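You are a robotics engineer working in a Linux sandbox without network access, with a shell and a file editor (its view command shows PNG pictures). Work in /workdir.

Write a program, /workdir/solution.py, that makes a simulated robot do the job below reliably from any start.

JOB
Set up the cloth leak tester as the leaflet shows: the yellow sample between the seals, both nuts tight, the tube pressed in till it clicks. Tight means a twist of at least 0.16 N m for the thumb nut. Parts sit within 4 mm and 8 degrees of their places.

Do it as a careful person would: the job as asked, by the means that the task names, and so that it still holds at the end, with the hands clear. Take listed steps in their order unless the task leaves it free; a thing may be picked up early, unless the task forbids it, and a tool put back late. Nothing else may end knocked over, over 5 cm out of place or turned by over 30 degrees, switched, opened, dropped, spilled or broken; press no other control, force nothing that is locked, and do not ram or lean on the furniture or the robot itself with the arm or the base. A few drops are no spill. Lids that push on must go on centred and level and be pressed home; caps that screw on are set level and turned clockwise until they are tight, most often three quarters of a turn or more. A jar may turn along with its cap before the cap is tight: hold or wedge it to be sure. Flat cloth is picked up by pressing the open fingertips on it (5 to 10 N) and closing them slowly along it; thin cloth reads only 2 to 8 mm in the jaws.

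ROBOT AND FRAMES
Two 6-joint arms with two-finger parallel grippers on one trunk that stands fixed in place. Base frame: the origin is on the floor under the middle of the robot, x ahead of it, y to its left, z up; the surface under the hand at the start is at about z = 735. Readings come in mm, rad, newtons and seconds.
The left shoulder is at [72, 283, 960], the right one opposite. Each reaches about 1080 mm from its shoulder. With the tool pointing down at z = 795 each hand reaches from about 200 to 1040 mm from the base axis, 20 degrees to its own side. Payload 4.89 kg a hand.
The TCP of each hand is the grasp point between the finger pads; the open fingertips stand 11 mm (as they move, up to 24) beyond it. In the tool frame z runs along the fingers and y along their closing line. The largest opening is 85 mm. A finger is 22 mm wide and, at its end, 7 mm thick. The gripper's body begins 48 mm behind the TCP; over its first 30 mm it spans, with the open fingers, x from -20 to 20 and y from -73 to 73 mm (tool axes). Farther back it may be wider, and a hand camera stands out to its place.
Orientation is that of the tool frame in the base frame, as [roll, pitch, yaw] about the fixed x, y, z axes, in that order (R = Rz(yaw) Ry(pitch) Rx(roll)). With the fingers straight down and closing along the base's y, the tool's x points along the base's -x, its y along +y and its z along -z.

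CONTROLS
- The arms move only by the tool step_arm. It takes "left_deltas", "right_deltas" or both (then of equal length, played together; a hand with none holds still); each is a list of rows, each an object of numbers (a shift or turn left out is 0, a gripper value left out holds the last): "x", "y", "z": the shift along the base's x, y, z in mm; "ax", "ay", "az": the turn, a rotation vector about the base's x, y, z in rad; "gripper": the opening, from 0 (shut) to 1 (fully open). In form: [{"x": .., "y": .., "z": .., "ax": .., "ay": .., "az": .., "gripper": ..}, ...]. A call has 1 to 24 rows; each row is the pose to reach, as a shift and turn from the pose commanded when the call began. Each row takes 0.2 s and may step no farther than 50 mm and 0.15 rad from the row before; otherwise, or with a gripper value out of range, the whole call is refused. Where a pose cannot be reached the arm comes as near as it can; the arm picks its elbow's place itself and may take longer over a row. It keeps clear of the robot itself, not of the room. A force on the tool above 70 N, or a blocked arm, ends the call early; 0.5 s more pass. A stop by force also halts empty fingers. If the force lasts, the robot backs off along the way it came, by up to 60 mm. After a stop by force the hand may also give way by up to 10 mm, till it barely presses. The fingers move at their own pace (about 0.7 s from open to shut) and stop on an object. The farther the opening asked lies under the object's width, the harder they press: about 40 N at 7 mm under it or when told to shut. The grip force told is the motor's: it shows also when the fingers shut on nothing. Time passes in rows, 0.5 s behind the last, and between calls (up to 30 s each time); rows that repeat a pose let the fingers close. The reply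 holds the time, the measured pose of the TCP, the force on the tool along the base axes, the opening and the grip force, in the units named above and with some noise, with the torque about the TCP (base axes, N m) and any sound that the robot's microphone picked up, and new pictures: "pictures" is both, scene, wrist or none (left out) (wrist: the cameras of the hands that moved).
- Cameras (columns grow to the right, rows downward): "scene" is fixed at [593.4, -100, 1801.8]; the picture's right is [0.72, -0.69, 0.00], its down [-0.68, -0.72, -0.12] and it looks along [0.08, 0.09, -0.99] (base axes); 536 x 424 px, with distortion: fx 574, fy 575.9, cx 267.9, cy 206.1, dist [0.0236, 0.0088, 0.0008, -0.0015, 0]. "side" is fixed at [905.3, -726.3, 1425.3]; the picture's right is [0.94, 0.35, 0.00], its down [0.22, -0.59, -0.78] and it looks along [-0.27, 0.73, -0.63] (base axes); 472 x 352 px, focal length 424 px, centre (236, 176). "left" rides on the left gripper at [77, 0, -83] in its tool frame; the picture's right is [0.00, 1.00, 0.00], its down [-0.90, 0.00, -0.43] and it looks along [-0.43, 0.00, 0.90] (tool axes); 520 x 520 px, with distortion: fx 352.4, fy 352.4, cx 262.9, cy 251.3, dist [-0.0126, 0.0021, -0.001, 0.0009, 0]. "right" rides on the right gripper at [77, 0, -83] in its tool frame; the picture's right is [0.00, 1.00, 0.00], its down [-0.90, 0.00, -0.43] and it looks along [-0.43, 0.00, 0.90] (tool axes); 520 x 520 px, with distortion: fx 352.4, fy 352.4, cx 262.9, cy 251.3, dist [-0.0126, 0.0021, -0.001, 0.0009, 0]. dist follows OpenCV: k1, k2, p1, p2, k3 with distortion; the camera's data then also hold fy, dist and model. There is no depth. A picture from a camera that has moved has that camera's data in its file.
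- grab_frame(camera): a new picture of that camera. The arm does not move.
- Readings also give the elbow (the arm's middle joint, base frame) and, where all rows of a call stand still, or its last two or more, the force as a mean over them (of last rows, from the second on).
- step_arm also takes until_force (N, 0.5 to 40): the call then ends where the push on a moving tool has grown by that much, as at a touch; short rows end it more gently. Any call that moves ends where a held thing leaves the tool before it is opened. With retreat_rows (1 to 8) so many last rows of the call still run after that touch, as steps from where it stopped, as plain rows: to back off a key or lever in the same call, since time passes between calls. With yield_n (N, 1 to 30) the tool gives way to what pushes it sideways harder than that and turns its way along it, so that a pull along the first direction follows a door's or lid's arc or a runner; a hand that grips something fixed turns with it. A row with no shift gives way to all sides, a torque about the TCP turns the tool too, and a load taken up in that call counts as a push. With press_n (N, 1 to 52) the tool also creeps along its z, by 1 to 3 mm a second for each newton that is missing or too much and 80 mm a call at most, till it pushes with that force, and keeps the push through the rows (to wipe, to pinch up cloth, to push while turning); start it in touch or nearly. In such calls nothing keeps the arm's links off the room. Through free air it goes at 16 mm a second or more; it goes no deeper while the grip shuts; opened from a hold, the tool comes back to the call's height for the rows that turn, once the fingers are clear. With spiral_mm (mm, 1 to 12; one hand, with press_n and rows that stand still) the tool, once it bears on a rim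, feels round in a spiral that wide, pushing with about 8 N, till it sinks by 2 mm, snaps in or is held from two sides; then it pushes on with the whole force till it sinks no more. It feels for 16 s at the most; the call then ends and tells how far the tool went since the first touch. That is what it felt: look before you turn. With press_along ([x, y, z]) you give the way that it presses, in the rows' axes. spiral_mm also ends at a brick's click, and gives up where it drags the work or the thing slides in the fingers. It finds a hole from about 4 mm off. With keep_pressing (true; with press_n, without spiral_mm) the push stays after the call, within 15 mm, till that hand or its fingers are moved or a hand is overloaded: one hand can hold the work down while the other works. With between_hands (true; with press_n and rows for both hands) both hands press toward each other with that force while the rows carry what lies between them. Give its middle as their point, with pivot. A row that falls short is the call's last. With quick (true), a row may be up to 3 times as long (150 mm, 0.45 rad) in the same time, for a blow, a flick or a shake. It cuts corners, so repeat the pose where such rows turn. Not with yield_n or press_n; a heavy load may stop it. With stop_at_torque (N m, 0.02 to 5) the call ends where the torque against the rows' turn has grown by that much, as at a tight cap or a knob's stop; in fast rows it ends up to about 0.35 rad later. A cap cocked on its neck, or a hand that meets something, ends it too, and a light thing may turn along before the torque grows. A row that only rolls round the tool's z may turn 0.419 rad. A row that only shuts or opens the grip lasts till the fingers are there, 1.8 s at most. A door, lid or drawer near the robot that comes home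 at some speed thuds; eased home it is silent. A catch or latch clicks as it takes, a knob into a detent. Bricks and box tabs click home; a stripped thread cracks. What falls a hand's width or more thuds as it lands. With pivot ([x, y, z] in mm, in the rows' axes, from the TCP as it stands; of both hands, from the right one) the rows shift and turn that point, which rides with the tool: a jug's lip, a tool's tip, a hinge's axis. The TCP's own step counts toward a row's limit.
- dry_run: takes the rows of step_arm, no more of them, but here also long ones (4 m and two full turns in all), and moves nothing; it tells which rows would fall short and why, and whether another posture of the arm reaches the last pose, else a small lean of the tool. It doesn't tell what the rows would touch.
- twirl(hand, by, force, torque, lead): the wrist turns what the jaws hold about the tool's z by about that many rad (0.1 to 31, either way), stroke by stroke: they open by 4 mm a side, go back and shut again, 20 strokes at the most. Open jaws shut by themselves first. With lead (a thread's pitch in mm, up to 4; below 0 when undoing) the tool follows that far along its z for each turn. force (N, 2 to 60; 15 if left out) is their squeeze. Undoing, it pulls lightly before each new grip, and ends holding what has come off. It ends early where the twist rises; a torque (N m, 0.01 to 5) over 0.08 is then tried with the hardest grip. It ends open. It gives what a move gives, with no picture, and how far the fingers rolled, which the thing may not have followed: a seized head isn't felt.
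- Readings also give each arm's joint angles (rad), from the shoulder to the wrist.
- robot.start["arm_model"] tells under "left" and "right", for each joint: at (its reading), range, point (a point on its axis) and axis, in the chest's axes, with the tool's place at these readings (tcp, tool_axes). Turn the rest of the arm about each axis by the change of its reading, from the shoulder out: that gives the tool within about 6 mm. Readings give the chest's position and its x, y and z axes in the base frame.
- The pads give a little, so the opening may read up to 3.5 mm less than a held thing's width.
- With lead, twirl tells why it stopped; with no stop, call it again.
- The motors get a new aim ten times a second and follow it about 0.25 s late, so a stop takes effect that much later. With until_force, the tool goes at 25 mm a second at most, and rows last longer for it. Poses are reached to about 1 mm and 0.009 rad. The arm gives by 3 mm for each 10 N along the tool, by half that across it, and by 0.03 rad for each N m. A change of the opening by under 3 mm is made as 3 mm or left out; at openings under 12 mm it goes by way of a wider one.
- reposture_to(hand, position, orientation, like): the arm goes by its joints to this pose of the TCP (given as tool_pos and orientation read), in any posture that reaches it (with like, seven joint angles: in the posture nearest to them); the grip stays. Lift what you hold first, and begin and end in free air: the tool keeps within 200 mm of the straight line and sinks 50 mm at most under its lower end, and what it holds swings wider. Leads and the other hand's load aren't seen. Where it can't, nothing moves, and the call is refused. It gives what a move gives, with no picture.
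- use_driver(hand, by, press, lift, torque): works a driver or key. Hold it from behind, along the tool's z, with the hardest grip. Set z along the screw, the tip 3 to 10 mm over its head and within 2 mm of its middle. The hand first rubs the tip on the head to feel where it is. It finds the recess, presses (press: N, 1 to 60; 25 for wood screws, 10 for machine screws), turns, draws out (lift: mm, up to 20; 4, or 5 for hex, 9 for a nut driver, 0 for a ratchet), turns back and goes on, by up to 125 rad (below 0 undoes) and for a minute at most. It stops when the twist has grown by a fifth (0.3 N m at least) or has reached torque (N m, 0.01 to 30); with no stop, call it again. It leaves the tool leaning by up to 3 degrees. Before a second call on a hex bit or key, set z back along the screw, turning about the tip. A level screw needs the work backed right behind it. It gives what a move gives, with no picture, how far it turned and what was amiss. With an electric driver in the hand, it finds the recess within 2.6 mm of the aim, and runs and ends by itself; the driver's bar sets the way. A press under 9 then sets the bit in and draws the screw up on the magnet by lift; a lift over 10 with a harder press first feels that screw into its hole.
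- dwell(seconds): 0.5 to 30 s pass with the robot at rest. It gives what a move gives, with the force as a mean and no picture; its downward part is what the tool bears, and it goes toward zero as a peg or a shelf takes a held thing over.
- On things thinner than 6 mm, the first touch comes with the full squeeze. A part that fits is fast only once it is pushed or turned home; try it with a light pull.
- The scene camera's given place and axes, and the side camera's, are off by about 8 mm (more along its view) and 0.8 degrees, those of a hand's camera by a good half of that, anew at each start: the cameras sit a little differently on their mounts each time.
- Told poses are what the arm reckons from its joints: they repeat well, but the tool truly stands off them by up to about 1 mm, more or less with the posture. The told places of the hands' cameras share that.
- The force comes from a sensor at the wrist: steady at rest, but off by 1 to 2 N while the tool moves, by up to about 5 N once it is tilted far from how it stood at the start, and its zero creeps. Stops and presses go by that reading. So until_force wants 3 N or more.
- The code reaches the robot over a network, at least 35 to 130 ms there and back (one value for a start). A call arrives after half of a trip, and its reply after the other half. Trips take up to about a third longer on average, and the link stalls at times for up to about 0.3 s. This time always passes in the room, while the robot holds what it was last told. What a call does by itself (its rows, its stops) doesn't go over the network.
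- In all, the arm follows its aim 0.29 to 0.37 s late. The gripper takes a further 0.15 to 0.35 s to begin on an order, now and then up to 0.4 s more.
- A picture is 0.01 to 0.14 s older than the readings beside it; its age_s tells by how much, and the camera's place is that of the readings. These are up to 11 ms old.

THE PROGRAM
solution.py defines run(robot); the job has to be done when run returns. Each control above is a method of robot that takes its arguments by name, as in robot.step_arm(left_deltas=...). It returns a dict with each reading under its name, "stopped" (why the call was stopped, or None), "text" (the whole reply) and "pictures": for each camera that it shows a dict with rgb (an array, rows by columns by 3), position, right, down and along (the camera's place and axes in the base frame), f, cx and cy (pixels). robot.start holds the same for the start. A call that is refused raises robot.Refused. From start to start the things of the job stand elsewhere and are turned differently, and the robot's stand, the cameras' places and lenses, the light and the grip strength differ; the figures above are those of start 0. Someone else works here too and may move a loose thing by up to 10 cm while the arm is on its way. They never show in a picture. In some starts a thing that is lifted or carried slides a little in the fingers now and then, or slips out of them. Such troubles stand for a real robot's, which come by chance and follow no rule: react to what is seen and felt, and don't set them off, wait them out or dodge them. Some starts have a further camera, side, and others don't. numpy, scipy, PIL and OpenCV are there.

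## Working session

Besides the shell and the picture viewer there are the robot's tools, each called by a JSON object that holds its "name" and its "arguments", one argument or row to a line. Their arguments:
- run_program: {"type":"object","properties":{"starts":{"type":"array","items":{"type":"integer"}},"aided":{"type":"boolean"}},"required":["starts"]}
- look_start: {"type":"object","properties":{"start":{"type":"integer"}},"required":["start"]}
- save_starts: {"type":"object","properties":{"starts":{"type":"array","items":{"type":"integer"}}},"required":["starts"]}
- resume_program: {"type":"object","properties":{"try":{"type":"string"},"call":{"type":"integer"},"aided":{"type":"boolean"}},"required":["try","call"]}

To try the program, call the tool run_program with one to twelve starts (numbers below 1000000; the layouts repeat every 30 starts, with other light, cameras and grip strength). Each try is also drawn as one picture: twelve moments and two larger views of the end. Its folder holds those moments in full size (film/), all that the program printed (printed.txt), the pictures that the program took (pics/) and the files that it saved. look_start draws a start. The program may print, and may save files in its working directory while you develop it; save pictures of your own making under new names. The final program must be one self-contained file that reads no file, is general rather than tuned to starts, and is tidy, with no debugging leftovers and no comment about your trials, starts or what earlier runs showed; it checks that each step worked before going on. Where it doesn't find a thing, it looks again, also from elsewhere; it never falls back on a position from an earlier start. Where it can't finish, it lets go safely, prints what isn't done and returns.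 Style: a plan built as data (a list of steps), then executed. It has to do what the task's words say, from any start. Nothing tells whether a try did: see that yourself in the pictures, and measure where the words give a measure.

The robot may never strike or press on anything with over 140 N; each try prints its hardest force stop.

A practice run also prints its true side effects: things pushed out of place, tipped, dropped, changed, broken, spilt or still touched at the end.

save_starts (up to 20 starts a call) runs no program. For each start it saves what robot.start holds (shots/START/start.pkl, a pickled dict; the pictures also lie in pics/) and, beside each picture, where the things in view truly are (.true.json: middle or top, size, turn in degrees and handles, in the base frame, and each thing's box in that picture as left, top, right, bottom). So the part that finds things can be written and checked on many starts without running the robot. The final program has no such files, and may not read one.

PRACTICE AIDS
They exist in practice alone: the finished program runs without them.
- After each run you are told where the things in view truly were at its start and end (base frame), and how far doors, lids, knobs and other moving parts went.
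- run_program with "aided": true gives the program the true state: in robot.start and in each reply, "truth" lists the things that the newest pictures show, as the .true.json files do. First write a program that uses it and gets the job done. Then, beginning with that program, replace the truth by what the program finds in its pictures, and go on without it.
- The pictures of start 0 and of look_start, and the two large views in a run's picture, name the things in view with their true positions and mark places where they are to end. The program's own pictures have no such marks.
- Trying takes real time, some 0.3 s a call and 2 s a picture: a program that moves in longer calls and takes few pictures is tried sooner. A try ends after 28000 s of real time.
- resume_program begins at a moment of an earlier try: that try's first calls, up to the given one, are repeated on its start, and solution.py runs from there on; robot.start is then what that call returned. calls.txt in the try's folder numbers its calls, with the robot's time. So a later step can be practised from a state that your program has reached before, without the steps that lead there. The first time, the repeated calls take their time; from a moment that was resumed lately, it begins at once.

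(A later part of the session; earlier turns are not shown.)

{"name": "run_program", "arguments": {
  "starts": [85,63,64,66,72,77],
  "aided": true
}}

```text
start 85: the program ran to its end; ended at 1327 s after 381 calls; force stops 0; side effects: none; picture: runs/017_start85/film.png
truly, at the start (base frame, mm): drip cup middle [591.0, 78.0, 769.0], turned 101.0 degrees; leg sleeve middle [735.0, -62.0, 773.0], turned -117.0 degrees; leg sleeve middle [706.0, 3.0, 773.0], turned -147.0 degrees; well plate middle [612.0, 230.0, 769.0], turned -45.0 degrees; seal ring middle [735.0, 255.0, 757.0], turned -45.0 degrees; seal ring middle [675.0, 315.0, 757.0], turned -45.0 degrees; cloth sample hoop middle [615.0, 375.0, 758.0], turned -45.0 degrees; clamp plate middle [937.0, -95.0, 766.0], turned -45.0 degrees; funnel middle [1061.0, -73.0, 776.0], turned 30.0 degrees; thumb nut middle [793.0, -136.0, 753.0], turned -9.0 degrees; thumb nut middle [852.0, -185.0, 753.0], turned -72.0 degrees; sight tube middle [972.0, 25.0, 821.0], turned -45.0 degrees; tester leaflet middle [951.0, 285.0, 868.0], turned -45.0 degrees; grey work board middle [774.0, 67.0, 753.0], turned -45.0 degrees; tester base middle [788.0, 81.0, 807.0], turned -45.0 degrees
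truly, at the end (base frame, mm): drip cup middle [788.0, 81.0, 785.0], turned 116.0 degrees; leg sleeve middle [830.0, 40.0, 789.0], turned -162.0 degrees; leg sleeve middle [747.0, 123.0, 789.0], turned -147.0 degrees; well plate middle [788.0, 82.0, 832.0], turned -45.0 degrees; seal ring middle [789.0, 82.0, 843.0], turned -135.0 degrees; seal ring middle [789.0, 82.0, 828.0], turned -59.0 degrees; cloth sample hoop middle [788.0, 82.0, 835.0], turned -99.0 degrees; clamp plate middle [788.0, 82.0, 858.0], turned -45.0 degrees; funnel middle [787.0, 81.0, 1013.0], turned 15.0 degrees; thumb nut middle [747.0, 122.0, 862.0], turned 167.0 degrees; thumb nut middle [829.0, 40.0, 862.0], turned 52.0 degrees; sight tube middle [788.0, 82.0, 930.0], turned -15.0 degrees
t320 the views of the base do not agree; trying again
t352 the seal 1 slipped out of the fingers; trying again
t514 the hoop slipped out of the fingers; trying again
t633 the clamp plate slipped out of the fingers; trying again
t716 the nut 1 slipped out of the fingers; trying again

start 63: the program ran to its end; ended at 2454 s after 744 calls; force stops 0; side effects: none; picture: runs/017_start63/film.png
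truly, at the start (base frame, mm): drip cup middle [712.0, -70.0, 769.0], turned -52.0 degrees; leg sleeve middle [581.0, 101.0, 773.0], turned -7.0 degrees; leg sleeve middle [518.0, 64.0, 773.0], turned -116.0 degrees; well plate middle [647.0, 124.0, 769.0], turned -45.0 degrees; seal ring middle [771.0, 148.0, 757.0], turned -45.0 degrees; seal ring middle [711.0, 209.0, 757.0], turned -45.0 degrees; cloth sample hoop middle [651.0, 269.0, 758.0], turned -45.0 degrees; clamp plate middle [972.0, -202.0, 766.0], turned -45.0 degrees; funnel middle [923.0, -352.0, 776.0], turned -52.0 degrees; thumb nut middle [834.0, -238.0, 753.0], turned 87.0 degrees; thumb nut middle [902.0, -286.0, 753.0], turned -45.0 degrees; sight tube middle [1008.0, -81.0, 821.0], turned -45.0 degrees; tester base middle [824.0, -25.0, 807.0], turned -45.0 degrees; grey work board middle [810.0, -39.0, 753.0], turned -45.0 degrees; tester leaflet middle [1017.0, 146.0, 868.0], turned -45.0 degrees
truly, at the end (base frame, mm): drip cup middle [824.0, -24.0, 785.0], turned -22.0 degrees; leg sleeve middle [865.0, -66.0, 789.0], turned 23.0 degrees; leg sleeve middle [783.0, 16.0, 789.0], turned -127.0 degrees; well plate middle [824.0, -25.0, 832.0], turned -45.0 degrees; seal ring middle [824.0, -25.0, 843.0], turned -104.0 degrees; seal ring middle [824.0, -24.0, 828.0], turned -45.0 degrees; cloth sample hoop middle [825.0, -25.0, 835.0], turned 23.0 degrees; clamp plate middle [823.0, -25.0, 858.0], turned -45.0 degrees; funnel middle [923.0, -352.0, 776.0], turned -52.0 degrees; thumb nut middle [783.0, 16.0, 862.0], turned -45.0 degrees; thumb nut middle [865.0, -66.0, 862.0], turned 151.0 degrees; sight tube middle [963.0, -3.0, 758.0], turned 30.0 degrees
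t127 the sleeve 1 slipped out of the fingers; trying again
t410 the sleeve 1 is nowhere to be seen; trying again
t668 the sleeve 1 is nowhere to be seen; trying again
t881 the seal 1 slipped out of the fingers; trying again
t920 the seal 1 is not between the fingers; trying again
t1053 the hoop slipped out of the fingers; trying again
t1139 the seal 2 slipped out of the fingers; trying again
t1177 the fingers did not get the seal 2; trying again
t1195 the fingers did not get the seal 2; trying again
t1212 the seal 2 slipped out of the fingers; trying again
t1237 there is no way to take the seal 2; trying again
t1581 the nut 2 slipped out of the fingers; trying again
t1864 the tube slipped out of the fingers; trying again
t1961 the base does not show well enough to calibrate the camera; trying again
t2022 the base does not show well enough to calibrate the camera; trying again
t2083 the base does not show well enough to calibrate the camera; trying again
t2144 the base does not show well enough to calibrate the camera; trying again
t2205 the base does not show well enough to calibrate the camera; trying again
t2266 the base does not show well enough to calibrate the camera; trying again
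t2327 the base does not show well enough to calibrate the camera; trying again
t2387 the base does not show well enough to calibrate the camera; trying again
t2448 the base does not show well enough to calibrate the camera; leaving it at that
t2449 Not done: put the tube, press the tube, put the funnel

start 64: the program ran to its end; ended at 733 s after 243 calls; force stops 0; side effects: none; picture: runs/017_start64/film.png
truly, at the start (base frame, mm): drip cup middle [353.0, -45.0, 769.0], turned -151.0 degrees; leg sleeve middle [369.0, -178.0, 773.0], turned 62.0 degrees; leg sleeve middle [344.0, -120.0, 773.0], turned -169.0 degrees; well plate middle [495.0, 130.0, 769.0], turned -90.0 degrees; seal ring middle [600.0, 60.0, 757.0], turned -90.0 degrees; seal ring middle [600.0, 145.0, 757.0], turned -90.0 degrees; cloth sample hoop middle [600.0, 230.0, 758.0], turned -90.0 degrees; clamp plate middle [495.0, -330.0, 766.0], turned -90.0 degrees; funnel middle [623.0, -331.0, 776.0], turned -73.0 degrees; thumb nut middle [385.0, -270.0, 753.0], turned -90.0 degrees; thumb nut middle [385.0, -340.0, 753.0], turned -90.0 degrees; sight tube middle [605.0, -270.0, 821.0], turned -90.0 degrees; tester leaflet middle [776.0, -93.0, 868.0], turned -91.0 degrees; tester base middle [515.0, -100.0, 807.0], turned -90.0 degrees; grey work board middle [495.0, -100.0, 753.0], turned -90.0 degrees
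truly, at the end (base frame, mm): drip cup middle [516.0, -99.0, 785.0], turned 180.0 degrees; leg sleeve middle [515.0, -158.0, 789.0], turned 45.0 degrees; leg sleeve middle [516.0, -41.0, 789.0], turned -175.0 degrees; well plate middle [516.0, -99.0, 832.0], turned -90.0 degrees; seal ring middle [511.0, -97.0, 839.0], turned 36.0 degrees; seal ring middle [600.0, 145.0, 757.0], turned -90.0 degrees; cloth sample hoop middle [600.0, 230.0, 758.0], turned -90.0 degrees; clamp plate middle [495.0, -330.0, 766.0], turned -90.0 degrees; funnel middle [623.0, -331.0, 776.0], turned -73.0 degrees; thumb nut middle [385.0, -270.0, 753.0], turned -90.0 degrees; thumb nut middle [385.0, -340.0, 753.0], turned -90.0 degrees; sight tube middle [605.0, -270.0, 821.0], turned -90.0 degrees
t137 the sleeve 1 slipped out of the fingers; trying again
t277 the well plate slipped out of the fingers; trying again
t367 the seal 1 slipped out of the fingers; trying again
t418 the fingers did not get the seal 1; trying again
t459 the seal 1 slipped out of the fingers; trying again
t484 there is no way to take the seal 1; trying again
t516 there is no way to take the seal 1; trying again
t548 there is no way to take the seal 1; trying again
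t581 there is no way to take the seal 1; trying again
t613 there is no way to take the seal 1; trying again
t644 there is no way to take the seal 1; trying again
t718 there is no way to take the seal 1; leaving it at that
t730 Not done: put the seal 1, put the hoop, put the seal 2, put the clamp plate, put the nut 1, tighten the nut 1, put the nut 2, tighten the nut 2, tighten the nut 1, put the tube, press the tube, put the funnel

start 66: the program ran to its end; ended at 1380 s after 544 calls; force stops 0; side effects: none; picture: runs/017_start66/film.png
truly, at the start (base frame, mm): drip cup middle [566.0, -95.0, 769.0], turned 75.0 degrees; leg sleeve middle [653.0, -124.0, 773.0], turned -87.0 degrees; leg sleeve middle [524.0, -377.0, 773.0], turned -168.0 degrees; well plate middle [495.0, -270.0, 769.0], turned -90.0 degrees; seal ring middle [600.0, -340.0, 757.0], turned -90.0 degrees; seal ring middle [600.0, -255.0, 757.0], turned -90.0 degrees; cloth sample hoop middle [600.0, -170.0, 758.0], turned -90.0 degrees; clamp plate middle [495.0, -730.0, 766.0], turned -90.0 degrees; funnel middle [552.0, -864.0, 776.0], turned -23.0 degrees; thumb nut middle [404.0, -687.0, 753.0], turned 1.0 degrees; thumb nut middle [385.0, -740.0, 753.0], turned -90.0 degrees; sight tube middle [605.0, -670.0, 821.0], turned -90.0 degrees; tester base middle [515.0, -500.0, 807.0], turned -90.0 degrees; grey work board middle [495.0, -500.0, 753.0], turned -90.0 degrees; tester leaflet middle [770.0, -500.0, 868.0], turned -90.0 degrees
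truly, at the end (base frame, mm): drip cup middle [515.0, -499.0, 785.0], turned 45.0 degrees; leg sleeve middle [515.0, -558.0, 789.0], turned -118.0 degrees; leg sleeve middle [515.0, -442.0, 789.0], turned -168.0 degrees; well plate middle [515.0, -499.0, 832.0], turned -90.0 degrees; seal ring middle [600.0, -340.0, 757.0], turned -90.0 degrees; seal ring middle [449.0, -417.0, 759.0], turned -113.0 degrees; cloth sample hoop middle [600.0, -170.0, 758.0], turned -90.0 degrees; clamp plate middle [495.0, -730.0, 766.0], turned -90.0 degrees; funnel middle [552.0, -864.0, 776.0], turned -23.0 degrees; thumb nut middle [404.0, -687.0, 753.0], turned 1.0 degrees; thumb nut middle [385.0, -740.0, 753.0], turned -90.0 degrees; sight tube middle [605.0, -670.0, 821.0], turned -90.0 degrees
t259 the well plate slipped out of the fingers; trying again
t351 the seal 1 slipped out of the fingers; trying again
t461 the seal 1 is nowhere to be seen; trying again
t569 the seal 1 is nowhere to be seen; trying again
t678 the seal 1 is nowhere to be seen; trying again
t786 the seal 1 is nowhere to be seen; trying again
t891 the seal 1 is nowhere to be seen; trying again
t1022 the seal 1 is nowhere to be seen; trying again
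t1132 the seal 1 is nowhere to be seen; trying again
t1240 the seal 1 is nowhere to be seen; trying again
t1372 the seal 1 is nowhere to be seen; leaving it at that
t1376 Not done: put the seal 1, put the hoop, put the seal 2, put the clamp plate, put the nut 1, tighten the nut 1, put the nut 2, tighten the nut 2, tighten the nut 1, put the tube, press the tube, put the funnel

start 72: the program ran to its end; ended at 2593 s after 611 calls; force stops 0; side effects: none; picture: runs/017_start72/film.png
truly, at the start (base frame, mm): drip cup middle [615.0, -176.0, 764.0], turned 155.0 degrees; leg sleeve middle [541.0, -40.0, 773.0], turned 110.0 degrees; leg sleeve middle [629.0, -93.0, 773.0], turned -48.0 degrees; well plate middle [682.0, 18.0, 769.0], turned -45.0 degrees; seal ring middle [806.0, 42.0, 757.0], turned -45.0 degrees; seal ring middle [746.0, 103.0, 757.0], turned -45.0 degrees; cloth sample hoop middle [686.0, 163.0, 758.0], turned -45.0 degrees; clamp plate middle [1008.0, -308.0, 766.0], turned -45.0 degrees; funnel middle [1119.0, -308.0, 776.0], turned -62.0 degrees; thumb nut middle [887.0, -343.0, 753.0], turned -45.0 degrees; thumb nut middle [937.0, -392.0, 753.0], turned -45.0 degrees; sight tube middle [1043.0, -187.0, 821.0], turned -45.0 degrees
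truly, at the end (base frame, mm): drip cup middle [-1424.0, -205.0, 23.0], turned 126.0 degrees; leg sleeve middle [541.0, -40.0, 773.0], turned 110.0 degrees; leg sleeve middle [629.0, -93.0, 773.0], turned -48.0 degrees; well plate middle [682.0, 18.0, 769.0], turned -45.0 degrees; seal ring middle [806.0, 42.0, 757.0], turned -45.0 degrees; seal ring middle [746.0, 103.0, 757.0], turned -45.0 degrees; cloth sample hoop middle [686.0, 163.0, 758.0], turned -45.0 degrees; clamp plate middle [1008.0, -308.0, 766.0], turned -45.0 degrees; funnel middle [1119.0, -308.0, 776.0], turned -62.0 degrees; thumb nut middle [887.0, -343.0, 753.0], turned -45.0 degrees; thumb nut middle [937.0, -392.0, 753.0], turned -45.0 degrees; sight tube middle [1043.0, -187.0, 821.0], turned -45.0 degrees
t304 the cup slipped out of the fingers; trying again
t504 the camera cannot be brought to look there; trying again
t951 the cup is nowhere to be seen; trying again
t1150 the camera cannot be brought to look there; trying again
t1377 the camera cannot be brought to look there; trying again
t1604 the camera cannot be brought to look there; trying again
t1886 the camera cannot be brought to look there; trying again
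t2112 the camera cannot be brought to look there; trying again
t2326 the camera cannot be brought to look there; trying again
t2553 the camera cannot be brought to look there; leaving it at that
t2588 Not done: put the cup, put the sleeve 1, put the sleeve 2, put the well plate, put the seal 1, put the hoop, put the seal 2, put the clamp plate, put the nut 1, tighten the nut 1, put the nut 2, tighten the nut 2, tighten the nut 1, put the tube, press the tube, put the funnel

start 77: the program ran to its end; ended at 1392 s after 427 calls; force stops 0; side effects: none; picture: runs/017_start77/film.png
truly, at the start (base frame, mm): drip cup middle [339.0, -277.0, 769.0], turned -33.0 degrees; leg sleeve middle [284.0, -521.0, 773.0], turned 7.0 degrees; leg sleeve middle [558.0, -161.0, 773.0], turned 0.0 degrees; well plate middle [445.0, -320.0, 769.0], turned -90.0 degrees; seal ring middle [550.0, -390.0, 757.0], turned -90.0 degrees; seal ring middle [550.0, -305.0, 757.0], turned -90.0 degrees; cloth sample hoop middle [550.0, -220.0, 758.0], turned -90.0 degrees; clamp plate middle [445.0, -780.0, 766.0], turned -90.0 degrees; funnel middle [555.0, -867.0, 776.0], turned 22.0 degrees; thumb nut middle [335.0, -720.0, 753.0], turned -90.0 degrees; thumb nut middle [349.0, -771.0, 753.0], turned 163.0 degrees; sight tube middle [555.0, -720.0, 821.0], turned -90.0 degrees; tester base middle [465.0, -550.0, 807.0], turned -90.0 degrees; grey work board middle [445.0, -550.0, 753.0], turned -90.0 degrees; tester leaflet middle [722.0, -535.0, 868.0], turned -90.0 degrees
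truly, at the end (base frame, mm): drip cup middle [465.0, -549.0, 785.0], turned -53.0 degrees; leg sleeve middle [465.0, -491.0, 789.0], turned 7.0 degrees; leg sleeve middle [465.0, -607.0, 789.0], turned -30.0 degrees; well plate middle [466.0, -550.0, 832.0], turned -90.0 degrees; seal ring middle [466.0, -551.0, 843.0], turned -72.0 degrees; seal ring middle [465.0, -551.0, 828.0], turned -107.0 degrees; cloth sample hoop middle [465.0, -551.0, 835.0], turned -99.0 degrees; clamp plate middle [465.0, -550.0, 858.0], turned -90.0 degrees; funnel middle [464.0, -550.0, 1013.0], turned 2.0 degrees; thumb nut middle [465.0, -492.0, 862.0], turned 166.0 degrees; thumb nut middle [465.0, -608.0, 862.0], turned 17.0 degrees; sight tube middle [465.0, -550.0, 930.0], turned -54.0 degrees
t127 the cup slipped out of the fingers; trying again
t315 the well plate slipped out of the fingers; trying again
t403 the seal 1 slipped out of the fingers; trying again
t485 the hoop slipped out of the fingers; trying again
t564 the seal 2 slipped out of the fingers; trying again
t643 the clamp plate slipped out of the fingers; trying again
t727 the nut 1 slipped out of the fingers; trying again
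t1226 the tube slipped out of the fingers; trying again
t1321 the funnel slipped out of the fingers; trying again
```

```bash
cd /workdir && cat > lg.sh <<'EOF'
#!/bin/bash
# lg.sh run from-pattern to-pattern
sed -n "/$2/,/$3/p" runs/$1/log.txt | grep -E '=====|spiral|STOP|!!!|seated [a-z]|lowered|follow|heard|twirl|  -- (sw|set|rev|sur)|found|DROP|pick |fit.pick' | grep -v "===== carry" | sed -E 's/ w[0-9]+ / /; s/\{[^}]*\}//; s/ d \[[^]]*\]//; s/F \[[^]]*\]//; s/; trying again//; s/ +/ /g' | cut -c1-${4:-120}
EOF
chmod +x lg.sh; ./lg.sh 017_start64 "DROP seal 1" "no way to"; echo; ./lg.sh 017_start66 "DROP seal 1" "nowhere"; echo;  ./lg.sh 017_start63 "DROP sleeve 1" "put sleeve 2"; echo; ./lg.sh 017_start72 "put cup" "slipped"; for r in 64 66 63; do ls runs/017_start$r/v*.pkl | sed 's/.*v//; s/.pkl//' | sort -n | tr '\n' ' ' | cut -c1-420; echo; done
```

```text
 DROP seal 1 at [ -0.4 20. 138.2]
!!! the seal 1 slipped out of the fingers
 found 0.78 [-0.6 18. 92.5] tilt 34
 pick right cost 3.7 hand tilt 31 hold tilt 30
 follow seal 1 0.75 [ 0.1 17.9 92.6] tilt 34
 pick right cost 1.5 hand tilt 30 hold tilt 10
 follow seal 1 0.81 [-0.4 17.6 92.7] tilt 34
 pick right cost 1.5 hand tilt 30 hold tilt 10
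 fit[pick_up] seal 1 0.70 tool deg [-0.1 -0. 0.1]
!!! the fingers did not get the seal 1
 pick right cost 1.5 hand tilt 30 hold tilt 10
 follow seal 1 0.80 [-2.6 13.1 91.3] tilt 33
 pick right cost 3.7 hand tilt 53 hold tilt 20
 follow seal 1 0.71 [-3.6 13.2 91.8] tilt 33
 pick right cost 2.6 hand tilt 14 hold tilt 20
 follow seal 1 0.76 [-3.1 13.7 91.9] tilt 33
 pick right cost 1.5 hand tilt 23 hold tilt 10
 follow seal 1 0.78 [-2.9 13.6 91.9] tilt 33
 pick right cost 1.5 hand tilt 23 hold tilt 10
 fit[pick_up] seal 1 0.79 tool deg [ 0.1 -0. -0.3]
!!! the seal 1 slipped out of the fingers
 found 0.74 [-2.9 16.2 93. ] tilt 53
!!! there is no way to take the seal 1

 DROP seal 1 at [-79.7 -51.1 123.9]
121 t351 19r g56 err [-0.1 -0.3 -0.2] z 888.5 w 56.3 0.0 heard: thud
!!! the seal 1 slipped out of the fingers
 found 0.05 [10.3 9.9 82.4] tilt 0
 -- survey
 -- survey
 -- survey
!!! the seal 1 is nowhere to be seen

 DROP sleeve 1 at [-127.3 -107.1 77.8]
!!! the sleeve 1 slipped out of the fingers
 found None
 -- survey
 found 0.36 [-158.6 -102.1 28.6] tilt 20
 found 0.42 [-230.3 0.6 14.9] tilt 73
 -- survey
 found None
 found None
 -- survey
 found None
!!! the sleeve 1 is nowhere to be seen
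 found None
 -- survey
 found None
 found None
 -- survey
 found None
 found None
 -- survey
!!! the sleeve 1 is nowhere to be seen
 found None
 -- survey
 found 0.92 [-151.2 -108.2 27.5] tilt 0
 follow sleeve 1 0.89 [-151.2 -108.3 27.5] tilt 0
 fit[pick_up] sleeve 1 0.83 tool deg [ 0. -0. -0.]
236 t772 16r err [-0.4 -0.2 6.9] z 827.2 w 17.8 30.4 STOP row 15: force 
 lowered to [-57.82 -0.54 15.51]
 seated sleeve 1 0.73 [-1. 0.7]

 follow cup 0.87 [-141. -184.9 20.1] tilt 16
 fit[pick_up] cup 0.76 tool deg [0.2 0.3 0.8]
 DROP cup at [-100.1 -130.7 177.3]
94 t304 13r g62 err [ 0.1 -0. -0. ] z 943.3 w 61.9 0.0 heard: thud, thud
!!! the cup slipped out of the fingers
 found 0.39 [-175.3 -9.6 38.7] tilt 101
 -- survey
 found 0.39 [-221.1 -7.7 42.2] tilt 96
 found 0.51 [-189.7 6.4 33.9] tilt 92
 -- survey
!!! the camera cannot be brought to look there
 found 0.43 [-173.1 -10.4 41.6] tilt 101
 -- survey
 found 0.39 [-278.8 -6. 39. ] tilt 88
 found None
 -- survey
 found None
 found 0.39 [-188.5 6.2 41.6] tilt 91
 -- survey
 found 0.39 [-268.7 -6.5 42.4] tilt 93
 found None
!!! the cup is nowhere to be seen
 found None
 -- survey
 found 0.40 [-279. -4.5 32.9] tilt 88
 found 0.52 [-238. 3.5 46.2] tilt 75
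 -- survey
!!! the camera cannot be brought to look there
 found 0.41 [-173.5 -10.1 40.8] tilt 101
 -- survey
 found 0.39 [-270.2 -3. 38.7] tilt 72
 found 0.52 [-201.2 6.6 34.7] tilt 93
 -- survey
!!! the camera cannot be brought to look there
 found 0.39 [-175.9 -9.6 37.7] tilt 101
 -- survey
 found 0.38 [-219.1 -7.9 42.8] tilt 96
 found 0.57 [-230.6 6.3 30.9] tilt 93
 -- survey
!!! the camera cannot be brought to look there
 found 0.40 [-173.2 -9.9 39.8] tilt 102
 -- survey
 found 0.40 [-272.9 -1. 32. ] tilt 72
 found 0.50 [-221.2 6.4 41.5] tilt 91
 -- survey
 found None
!!! the camera cannot be brought to look there
 found 0.40 [-175.4 -9.5 38.1] tilt 101
 -- survey
 found 0.40 [-232.3 -7.7 40.2] tilt 96
 found 0.55 [-191.1 6.7 41.3] tilt 93
 -- survey
!!! the camera cannot be brought to look there
 found 0.41 [-172.7 -10.5 42. ] tilt 101
 -- survey
 found 0.40 [-232.5 -8. 42.2] tilt 96
 found 0.46 [-237.8 3.5 46. ] tilt 75
 -- survey
!!! the camera cannot be brought to look there
 found 0.41 [-173.3 -10.3 41.5] tilt 101
 -- survey
 found 0.38 [-232.2 -8. 42.4] tilt 96
 found 0.43 [-273.6 -0. 31.7] tilt 75
 -- survey
!!! the camera cannot be brought to look there; leaving it at that
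!!! Not done: put the cup, put the sleeve 1, put the sleeve 2, put the well plate, put the seal 1, put the hoop, put the
004 006 008 010 012 014 016 018 021 023 025 028 030 035 037 039 042 048 050 053 055 057 060 063 066 071 073 075 078 081 084 089 091 093 096 101 103 106 108 110 113 116 122 124 126 129 135 137 140 142 144 146 151 153 155 157 159 166 168 171 175 177 180 184 186 189 193 195 198 202 204 207 211 213 216 220 222 225 227 229 231 233 235 237 240 

004 006 008 010 012 014 016 018 020 023 025 028 030 032 035 038 043 045 047 050 052 059 061 063 067 071 078 080 082 086 091 093 096 098 100 103 106 112 114 116 120 125 127 130 132 134 136 138 140 142 144 146 148 150 152 154 156 158 161 163 165 167 170 172 175 177 179 181 183 185 187 189 191 193 195 197 199 201 203 206 208 210 212 215 217 220 222 224 226 228 230 232 234 236 238 240 242 244 246 248 251 253 255 257 260 

004 006 008 010 012 014 016 018 020 022 024 027 029 034 036 038 041 046 048 051 053 055 057 059 061 064 066 069 072 074 076 078 080 082 084 086 088 090 092 095 097 099 101 104 106 109 111 113 115 117 119 121 124 129 131 134 136 138 140 142 144 147 149 152 155 157 159 161 163 165 167 169 171 173 175 178 180 182 184 187 189 191 193 195 197 199 202 204 207 209 211 213 215 217 220 222 224 226 229 232 239 241 243 246 249 
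```

```bash
cd /workdir && ls && wc -l src/*.py core.py solution.py harness.py && cat solution.py && cat harness.py
```

```text
__pycache__
build.py
core.py
dev_solution.py
devutil.py
e1.py
e2.py
e3.py
e4.py
e5.py
e6.py
e7.py
e8.py
e9.py
edit.py
fake.py
harness.py
he4.npy
lg.sh
lib0.py
m1.py
m2.py
m3.py
m4.py
meas.py
mont.py
o1.txt
o2.txt
ov.py
overview.py
pics
runs
shots
solution.py
src
src_v1
start0
t1.py
t10.py
t11.py
t12.py
t13.py
t14.py
t15.py
t16.py
t17.py
t2.py
t3.py
t4.py
t5.py
t6.py
t7.py
t8.py
t9.py
table.py
v
    91 src/10_geometry.py
   228 src/20_shapes.py
    90 src/30_body.py
   302 src/40_vision.py
   136 src/50_world.py
   245 src/60_arm.py
   119 src/65_grasp.py
    37 src/70_job.py
   471 src/80_run.py
  1719 core.py
     5 solution.py
   115 harness.py
  3558 total
import sys; sys.path.insert(0,'/workdir')
import core, harness
harness.DROP.update({'*':0.55,'well':0.3,'clamp':0.3})
def run(robot):
    core.run(harness.install(robot))
"""dev logging around the robot"""
import sys, pickle, re, time, json, traceback
import numpy as np
import core
from core import *
np.set_printoptions(suppress=True,linewidth=220,precision=2)
DROP={}; SEED=0
LOG=None; T0=time.time()
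def log(*a):
    global LOG
    if LOG is None: LOG=open('log.txt','a')
    print(*a,file=LOG,flush=True)
STD=('t:','left_','right_','chest','right joints allow','left joints allow','stopped')
def short(t):
    return re.sub(r'; the commanded pose.*','',t).replace('stopped in ','').replace(' (right hand)','').replace('the force on the tool changed by as much as was asked','force')
class Spy:
    def __init__(s,robot):
        s.r=robot; s.start=robot.start; s.Refused=robot.Refused; s.last=robot.start; s.n=0; s.job=None; s.truth=robot.start.get('truth')
    def meddle(s,name,k):
        '''practice only: opens the fingers part way through a carry'''
        arm=s.job.arm
        if not arm.load: s.left=None; return
        if name!='step_arm' or len(k)>1: return
        if s.__dict__.get('left') is None:
            rng=s.__dict__.setdefault('rng',np.random.default_rng(int(s.start['pictures']['scene']['rgb'].sum())+SEED))
            seen=s.__dict__.setdefault('seen',set()); n=arm.load.name
            p=DROP.get(n.split()[0],DROP.get('*',0)) if n not in seen else 0; seen.add(n)
            s.left=rng.uniform(40,340) if rng.random()<p else 1e9
        rows=k[arm.side+'_deltas']; P=np.array([[0,0,0]]+[[r[a] for a in 'xyz'] for r in rows]); gone=np.cumsum(norm(np.diff(P,axis=0)))
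        if gone[-1]>s.left:
            i=int(np.searchsorted(gone,s.left)); del rows[i+2:]
            for r in rows[max(i-1,0):]: r['gripper']=min(arm.load.shape.grip[0]+12,85)/85
            rows+=[dict(rows[-1])]*min(2,24-len(rows))
            log('   DROP',arm.load.name,'at',board_xyz(s.job,arm.held.middle+P[min(i+1,len(P)-1)]))
        s.left-=gone[-1]
    def __getattr__(s,name):
        fn=getattr(s.r,name)
        def call(**k):
            s.n+=1
            if DROP: s.meddle(name,k)
            try: rep=fn(**k)
            except s.r.Refused as e:
                log(s.n,name,'REFUSED',e); raise
            if rep.get('truth'): s.truth=rep['truth']
            if 'right_tool_pos' not in rep: log(s.n,name); return rep
            h='left' if 'left_deltas' in k or k.get('hand')=='left' else 'right'
            p0=np.array(s.last[h+'_tool_pos']); p=np.array(rep[h+'_tool_pos'])
            rows=k.get(h+'_deltas'); opt={a:b for a,b in k.items() if 'deltas' not in a}
            d=np.array([rows[-1][a] for a in 'xyz']) if rows else np.zeros(3)
            g=rows[-1].get('gripper') if rows else None
            extra=' | '.join(l for l in rep['text'].split('\n') if l and not l.startswith(STD+('stops so','hardest')))
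            log(f"{s.n}{'L' if h=='left' else ''} t{rep['t']:.0f} w{time.time()-T0:.0f}",name if name!='step_arm' else f'{len(rows or [])}r',opt or '','' if g is None else f'g{g*85:.0f}','d',d.round(1),'err',(p-p0-d).round(1),'z',p[2],'F',np.array(rep[h+'_wrist_force']),'w',rep[h+'_width'],rep[h+'_grasp_force'],('STOP '+short(rep['stopped'])) if rep['stopped'] else '',extra[:400])
            s.last=rep
            return rep
        return call
def board_xyz(job,p): return carry(inverse(job.world.board),[p])[0].round(1)
def wrap(cls,name,after):
    old=getattr(cls,name)
    def new(*a,**k):
        r=old(*a,**k); after(r,*a,**k); return r
    setattr(cls,name,new)
def install(robot):
    spy=Spy(robot); shots=[]
    def looked(v,arm):
        shots.append(1)
        pickle.dump(dict(pic=v.picture,pose=arm.pose,opening=arm.opening,mount=arm.mount.copy(),side=arm.side,mounts={a.side:(a.mount.copy(),a.is_calibrated) for a in (spy.job.arm,spy.job.idle)},lost=dict(arm.world.lost),board=arm.world.board.copy(),
            things={n:t.pose.copy() for n,t in arm.world.things.items() if t},load=arm.load and (arm.load.name,arm.load.pose.copy()),truth=spy.truth,seated={n:(PLAN.index(x[0]) if x[0] in PLAN else None,x[1]) for n,x in spy.job.seated.items()}),open(f'v{spy.n:03d}.pkl','wb'))
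    wrap(Arm,'look',looked)
    oldfit=core.fit; depth=[0]
    def fit_(thing,views,doubt,*a,**k):
        r=oldfit(thing,views,doubt,*a,**k)
        caller=sys._getframe(1).f_code.co_name
        if caller in('<listcomp>','<genexpr>','seek'): caller=sys._getframe(2).f_code.co_name
        if caller not in('seek','refine','calibrate','follow','<listcomp>'):
            Rt=spy.job.arm.pose[:3,:3]
            log(f'   fit[{caller}]',thing.name,'%.2f'%r.match,'tool d',((r.middle-thing.middle)@Rt).round(2),'deg',np.degrees(turn_of(r.pose[:3,:3]@thing.pose[:3,:3].T)@Rt).round(1))
        return r
    core.fit=fit_
    for name in ('carry_out','locate','set_down','recover','look_closely','swap','survey','review'):
        def deco(old,name):
            def new(self,*a,**k):
                log('=====' if name=='carry_out' else '  --',name,*[getattr(x,'action','')+' '+x.part for x in a if hasattr(x,'part')]); return old(self,*a,**k)
            return new
        setattr(Job,name,deco(getattr(Job,name),name))
    wrap(Job,'get_bearings',lambda r,j,*a:log('board',j.world.board[:3,3],'mount',j.arm.mount[:3,3],' '.join(f'{n}:{t.match:.2f}' for n,t in j.world.things.items())))
    wrap(Job,'calibrate_camera',lambda r,j,*a:log('   calibrated',j.arm.side,j.arm.mount[:3,3],np.degrees(turn_of(j.arm.mount[:3,:3])),j.world.base.pose[:3,3]))
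    wrap(Job,'plan_pick',lambda r,j,st:log('   pick',j.arm.side,'cost %.1f'%r.cost,'hand tilt %.0f'%np.degrees(angle_between(r.lane[0][:3,2],-Z)),'hold tilt %.0f'%np.degrees(angle_between(r.lane[0][:3,2],-r.pose[:3,2]))) if r.cost>0.9 else 0)
    wrap(Job,'follow',lambda r,j,n,v:log('   follow',n,'%.2f'%j.world.things[n].match,board_xyz(j,j.world.things[n].middle),'tilt %.0f'%np.degrees(j.world.things[n].tilt)))
    wrap(Job,'look_closely',lambda r,*a:log('   found',r and '%.2f %s tilt %.0f'%(r.match,board_xyz(a[0],r.middle),np.degrees(r.tilt))))
    wrap(Job,'sight_seated',lambda r,j,s,v:log('   seated',s.part,'%.2f'%r.match,np.round(j.height(s,r),1)))
    wrap(Job,'lower',lambda r,j,*a:log('   lowered to',(inverse(j.world.base.pose)@j.arm.held.pose)[:3,3]))
    oldinit=Job.__init__
    def init(self,robot): oldinit(self,robot); spy.job=self
    Job.__init__=init
    def say(*a): print(f't{spy.last["t"]:.0f}',*a); log('!!!',*a)
    core.print=say
    return spy

def restore(robot,path):
    """a job with the state saved at a look"""
    spy=install(robot); job=spy.job=Job(spy); d=pickle.load(open(path,'rb')); W=job.world
    if d.get('side')=='left': job.arm,job.idle=job.idle,job.arm
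    for a in (job.arm,job.idle):
        if 'mounts' in d: a.mount[:],a.is_calibrated=d['mounts'][a.side]
    W.lost=d.get('lost',{}); job.arm.is_calibrated=True
    W.board[:]=d['board']; job.arm.mount[:]=d['mount']; shapes={s.part:s.shape for s in PLAN}; shapes['base']=BASE
    for n,p in d['things'].items(): W.things[n]=Thing(n,shapes[n],p)
    job.seated={n:(PLAN[x[0]],x[1]) for n,x in d.get('seated',{}).items()}
    if d['load']: job.arm.load=Thing(d['load'][0],shapes[d['load'][0]],d['load'][1])
    return job
def resume(robot,run,call):
    import devutil
    if 'arm_model' not in robot.start:
        s=devutil.start(int(run.split('start')[1])); robot.start['arm_model']=s['arm_model']; robot.start.setdefault('chest position',s['chest position'])
    return restore(robot,f'/workdir/runs/{run}/v{call:03d}.pkl')
```

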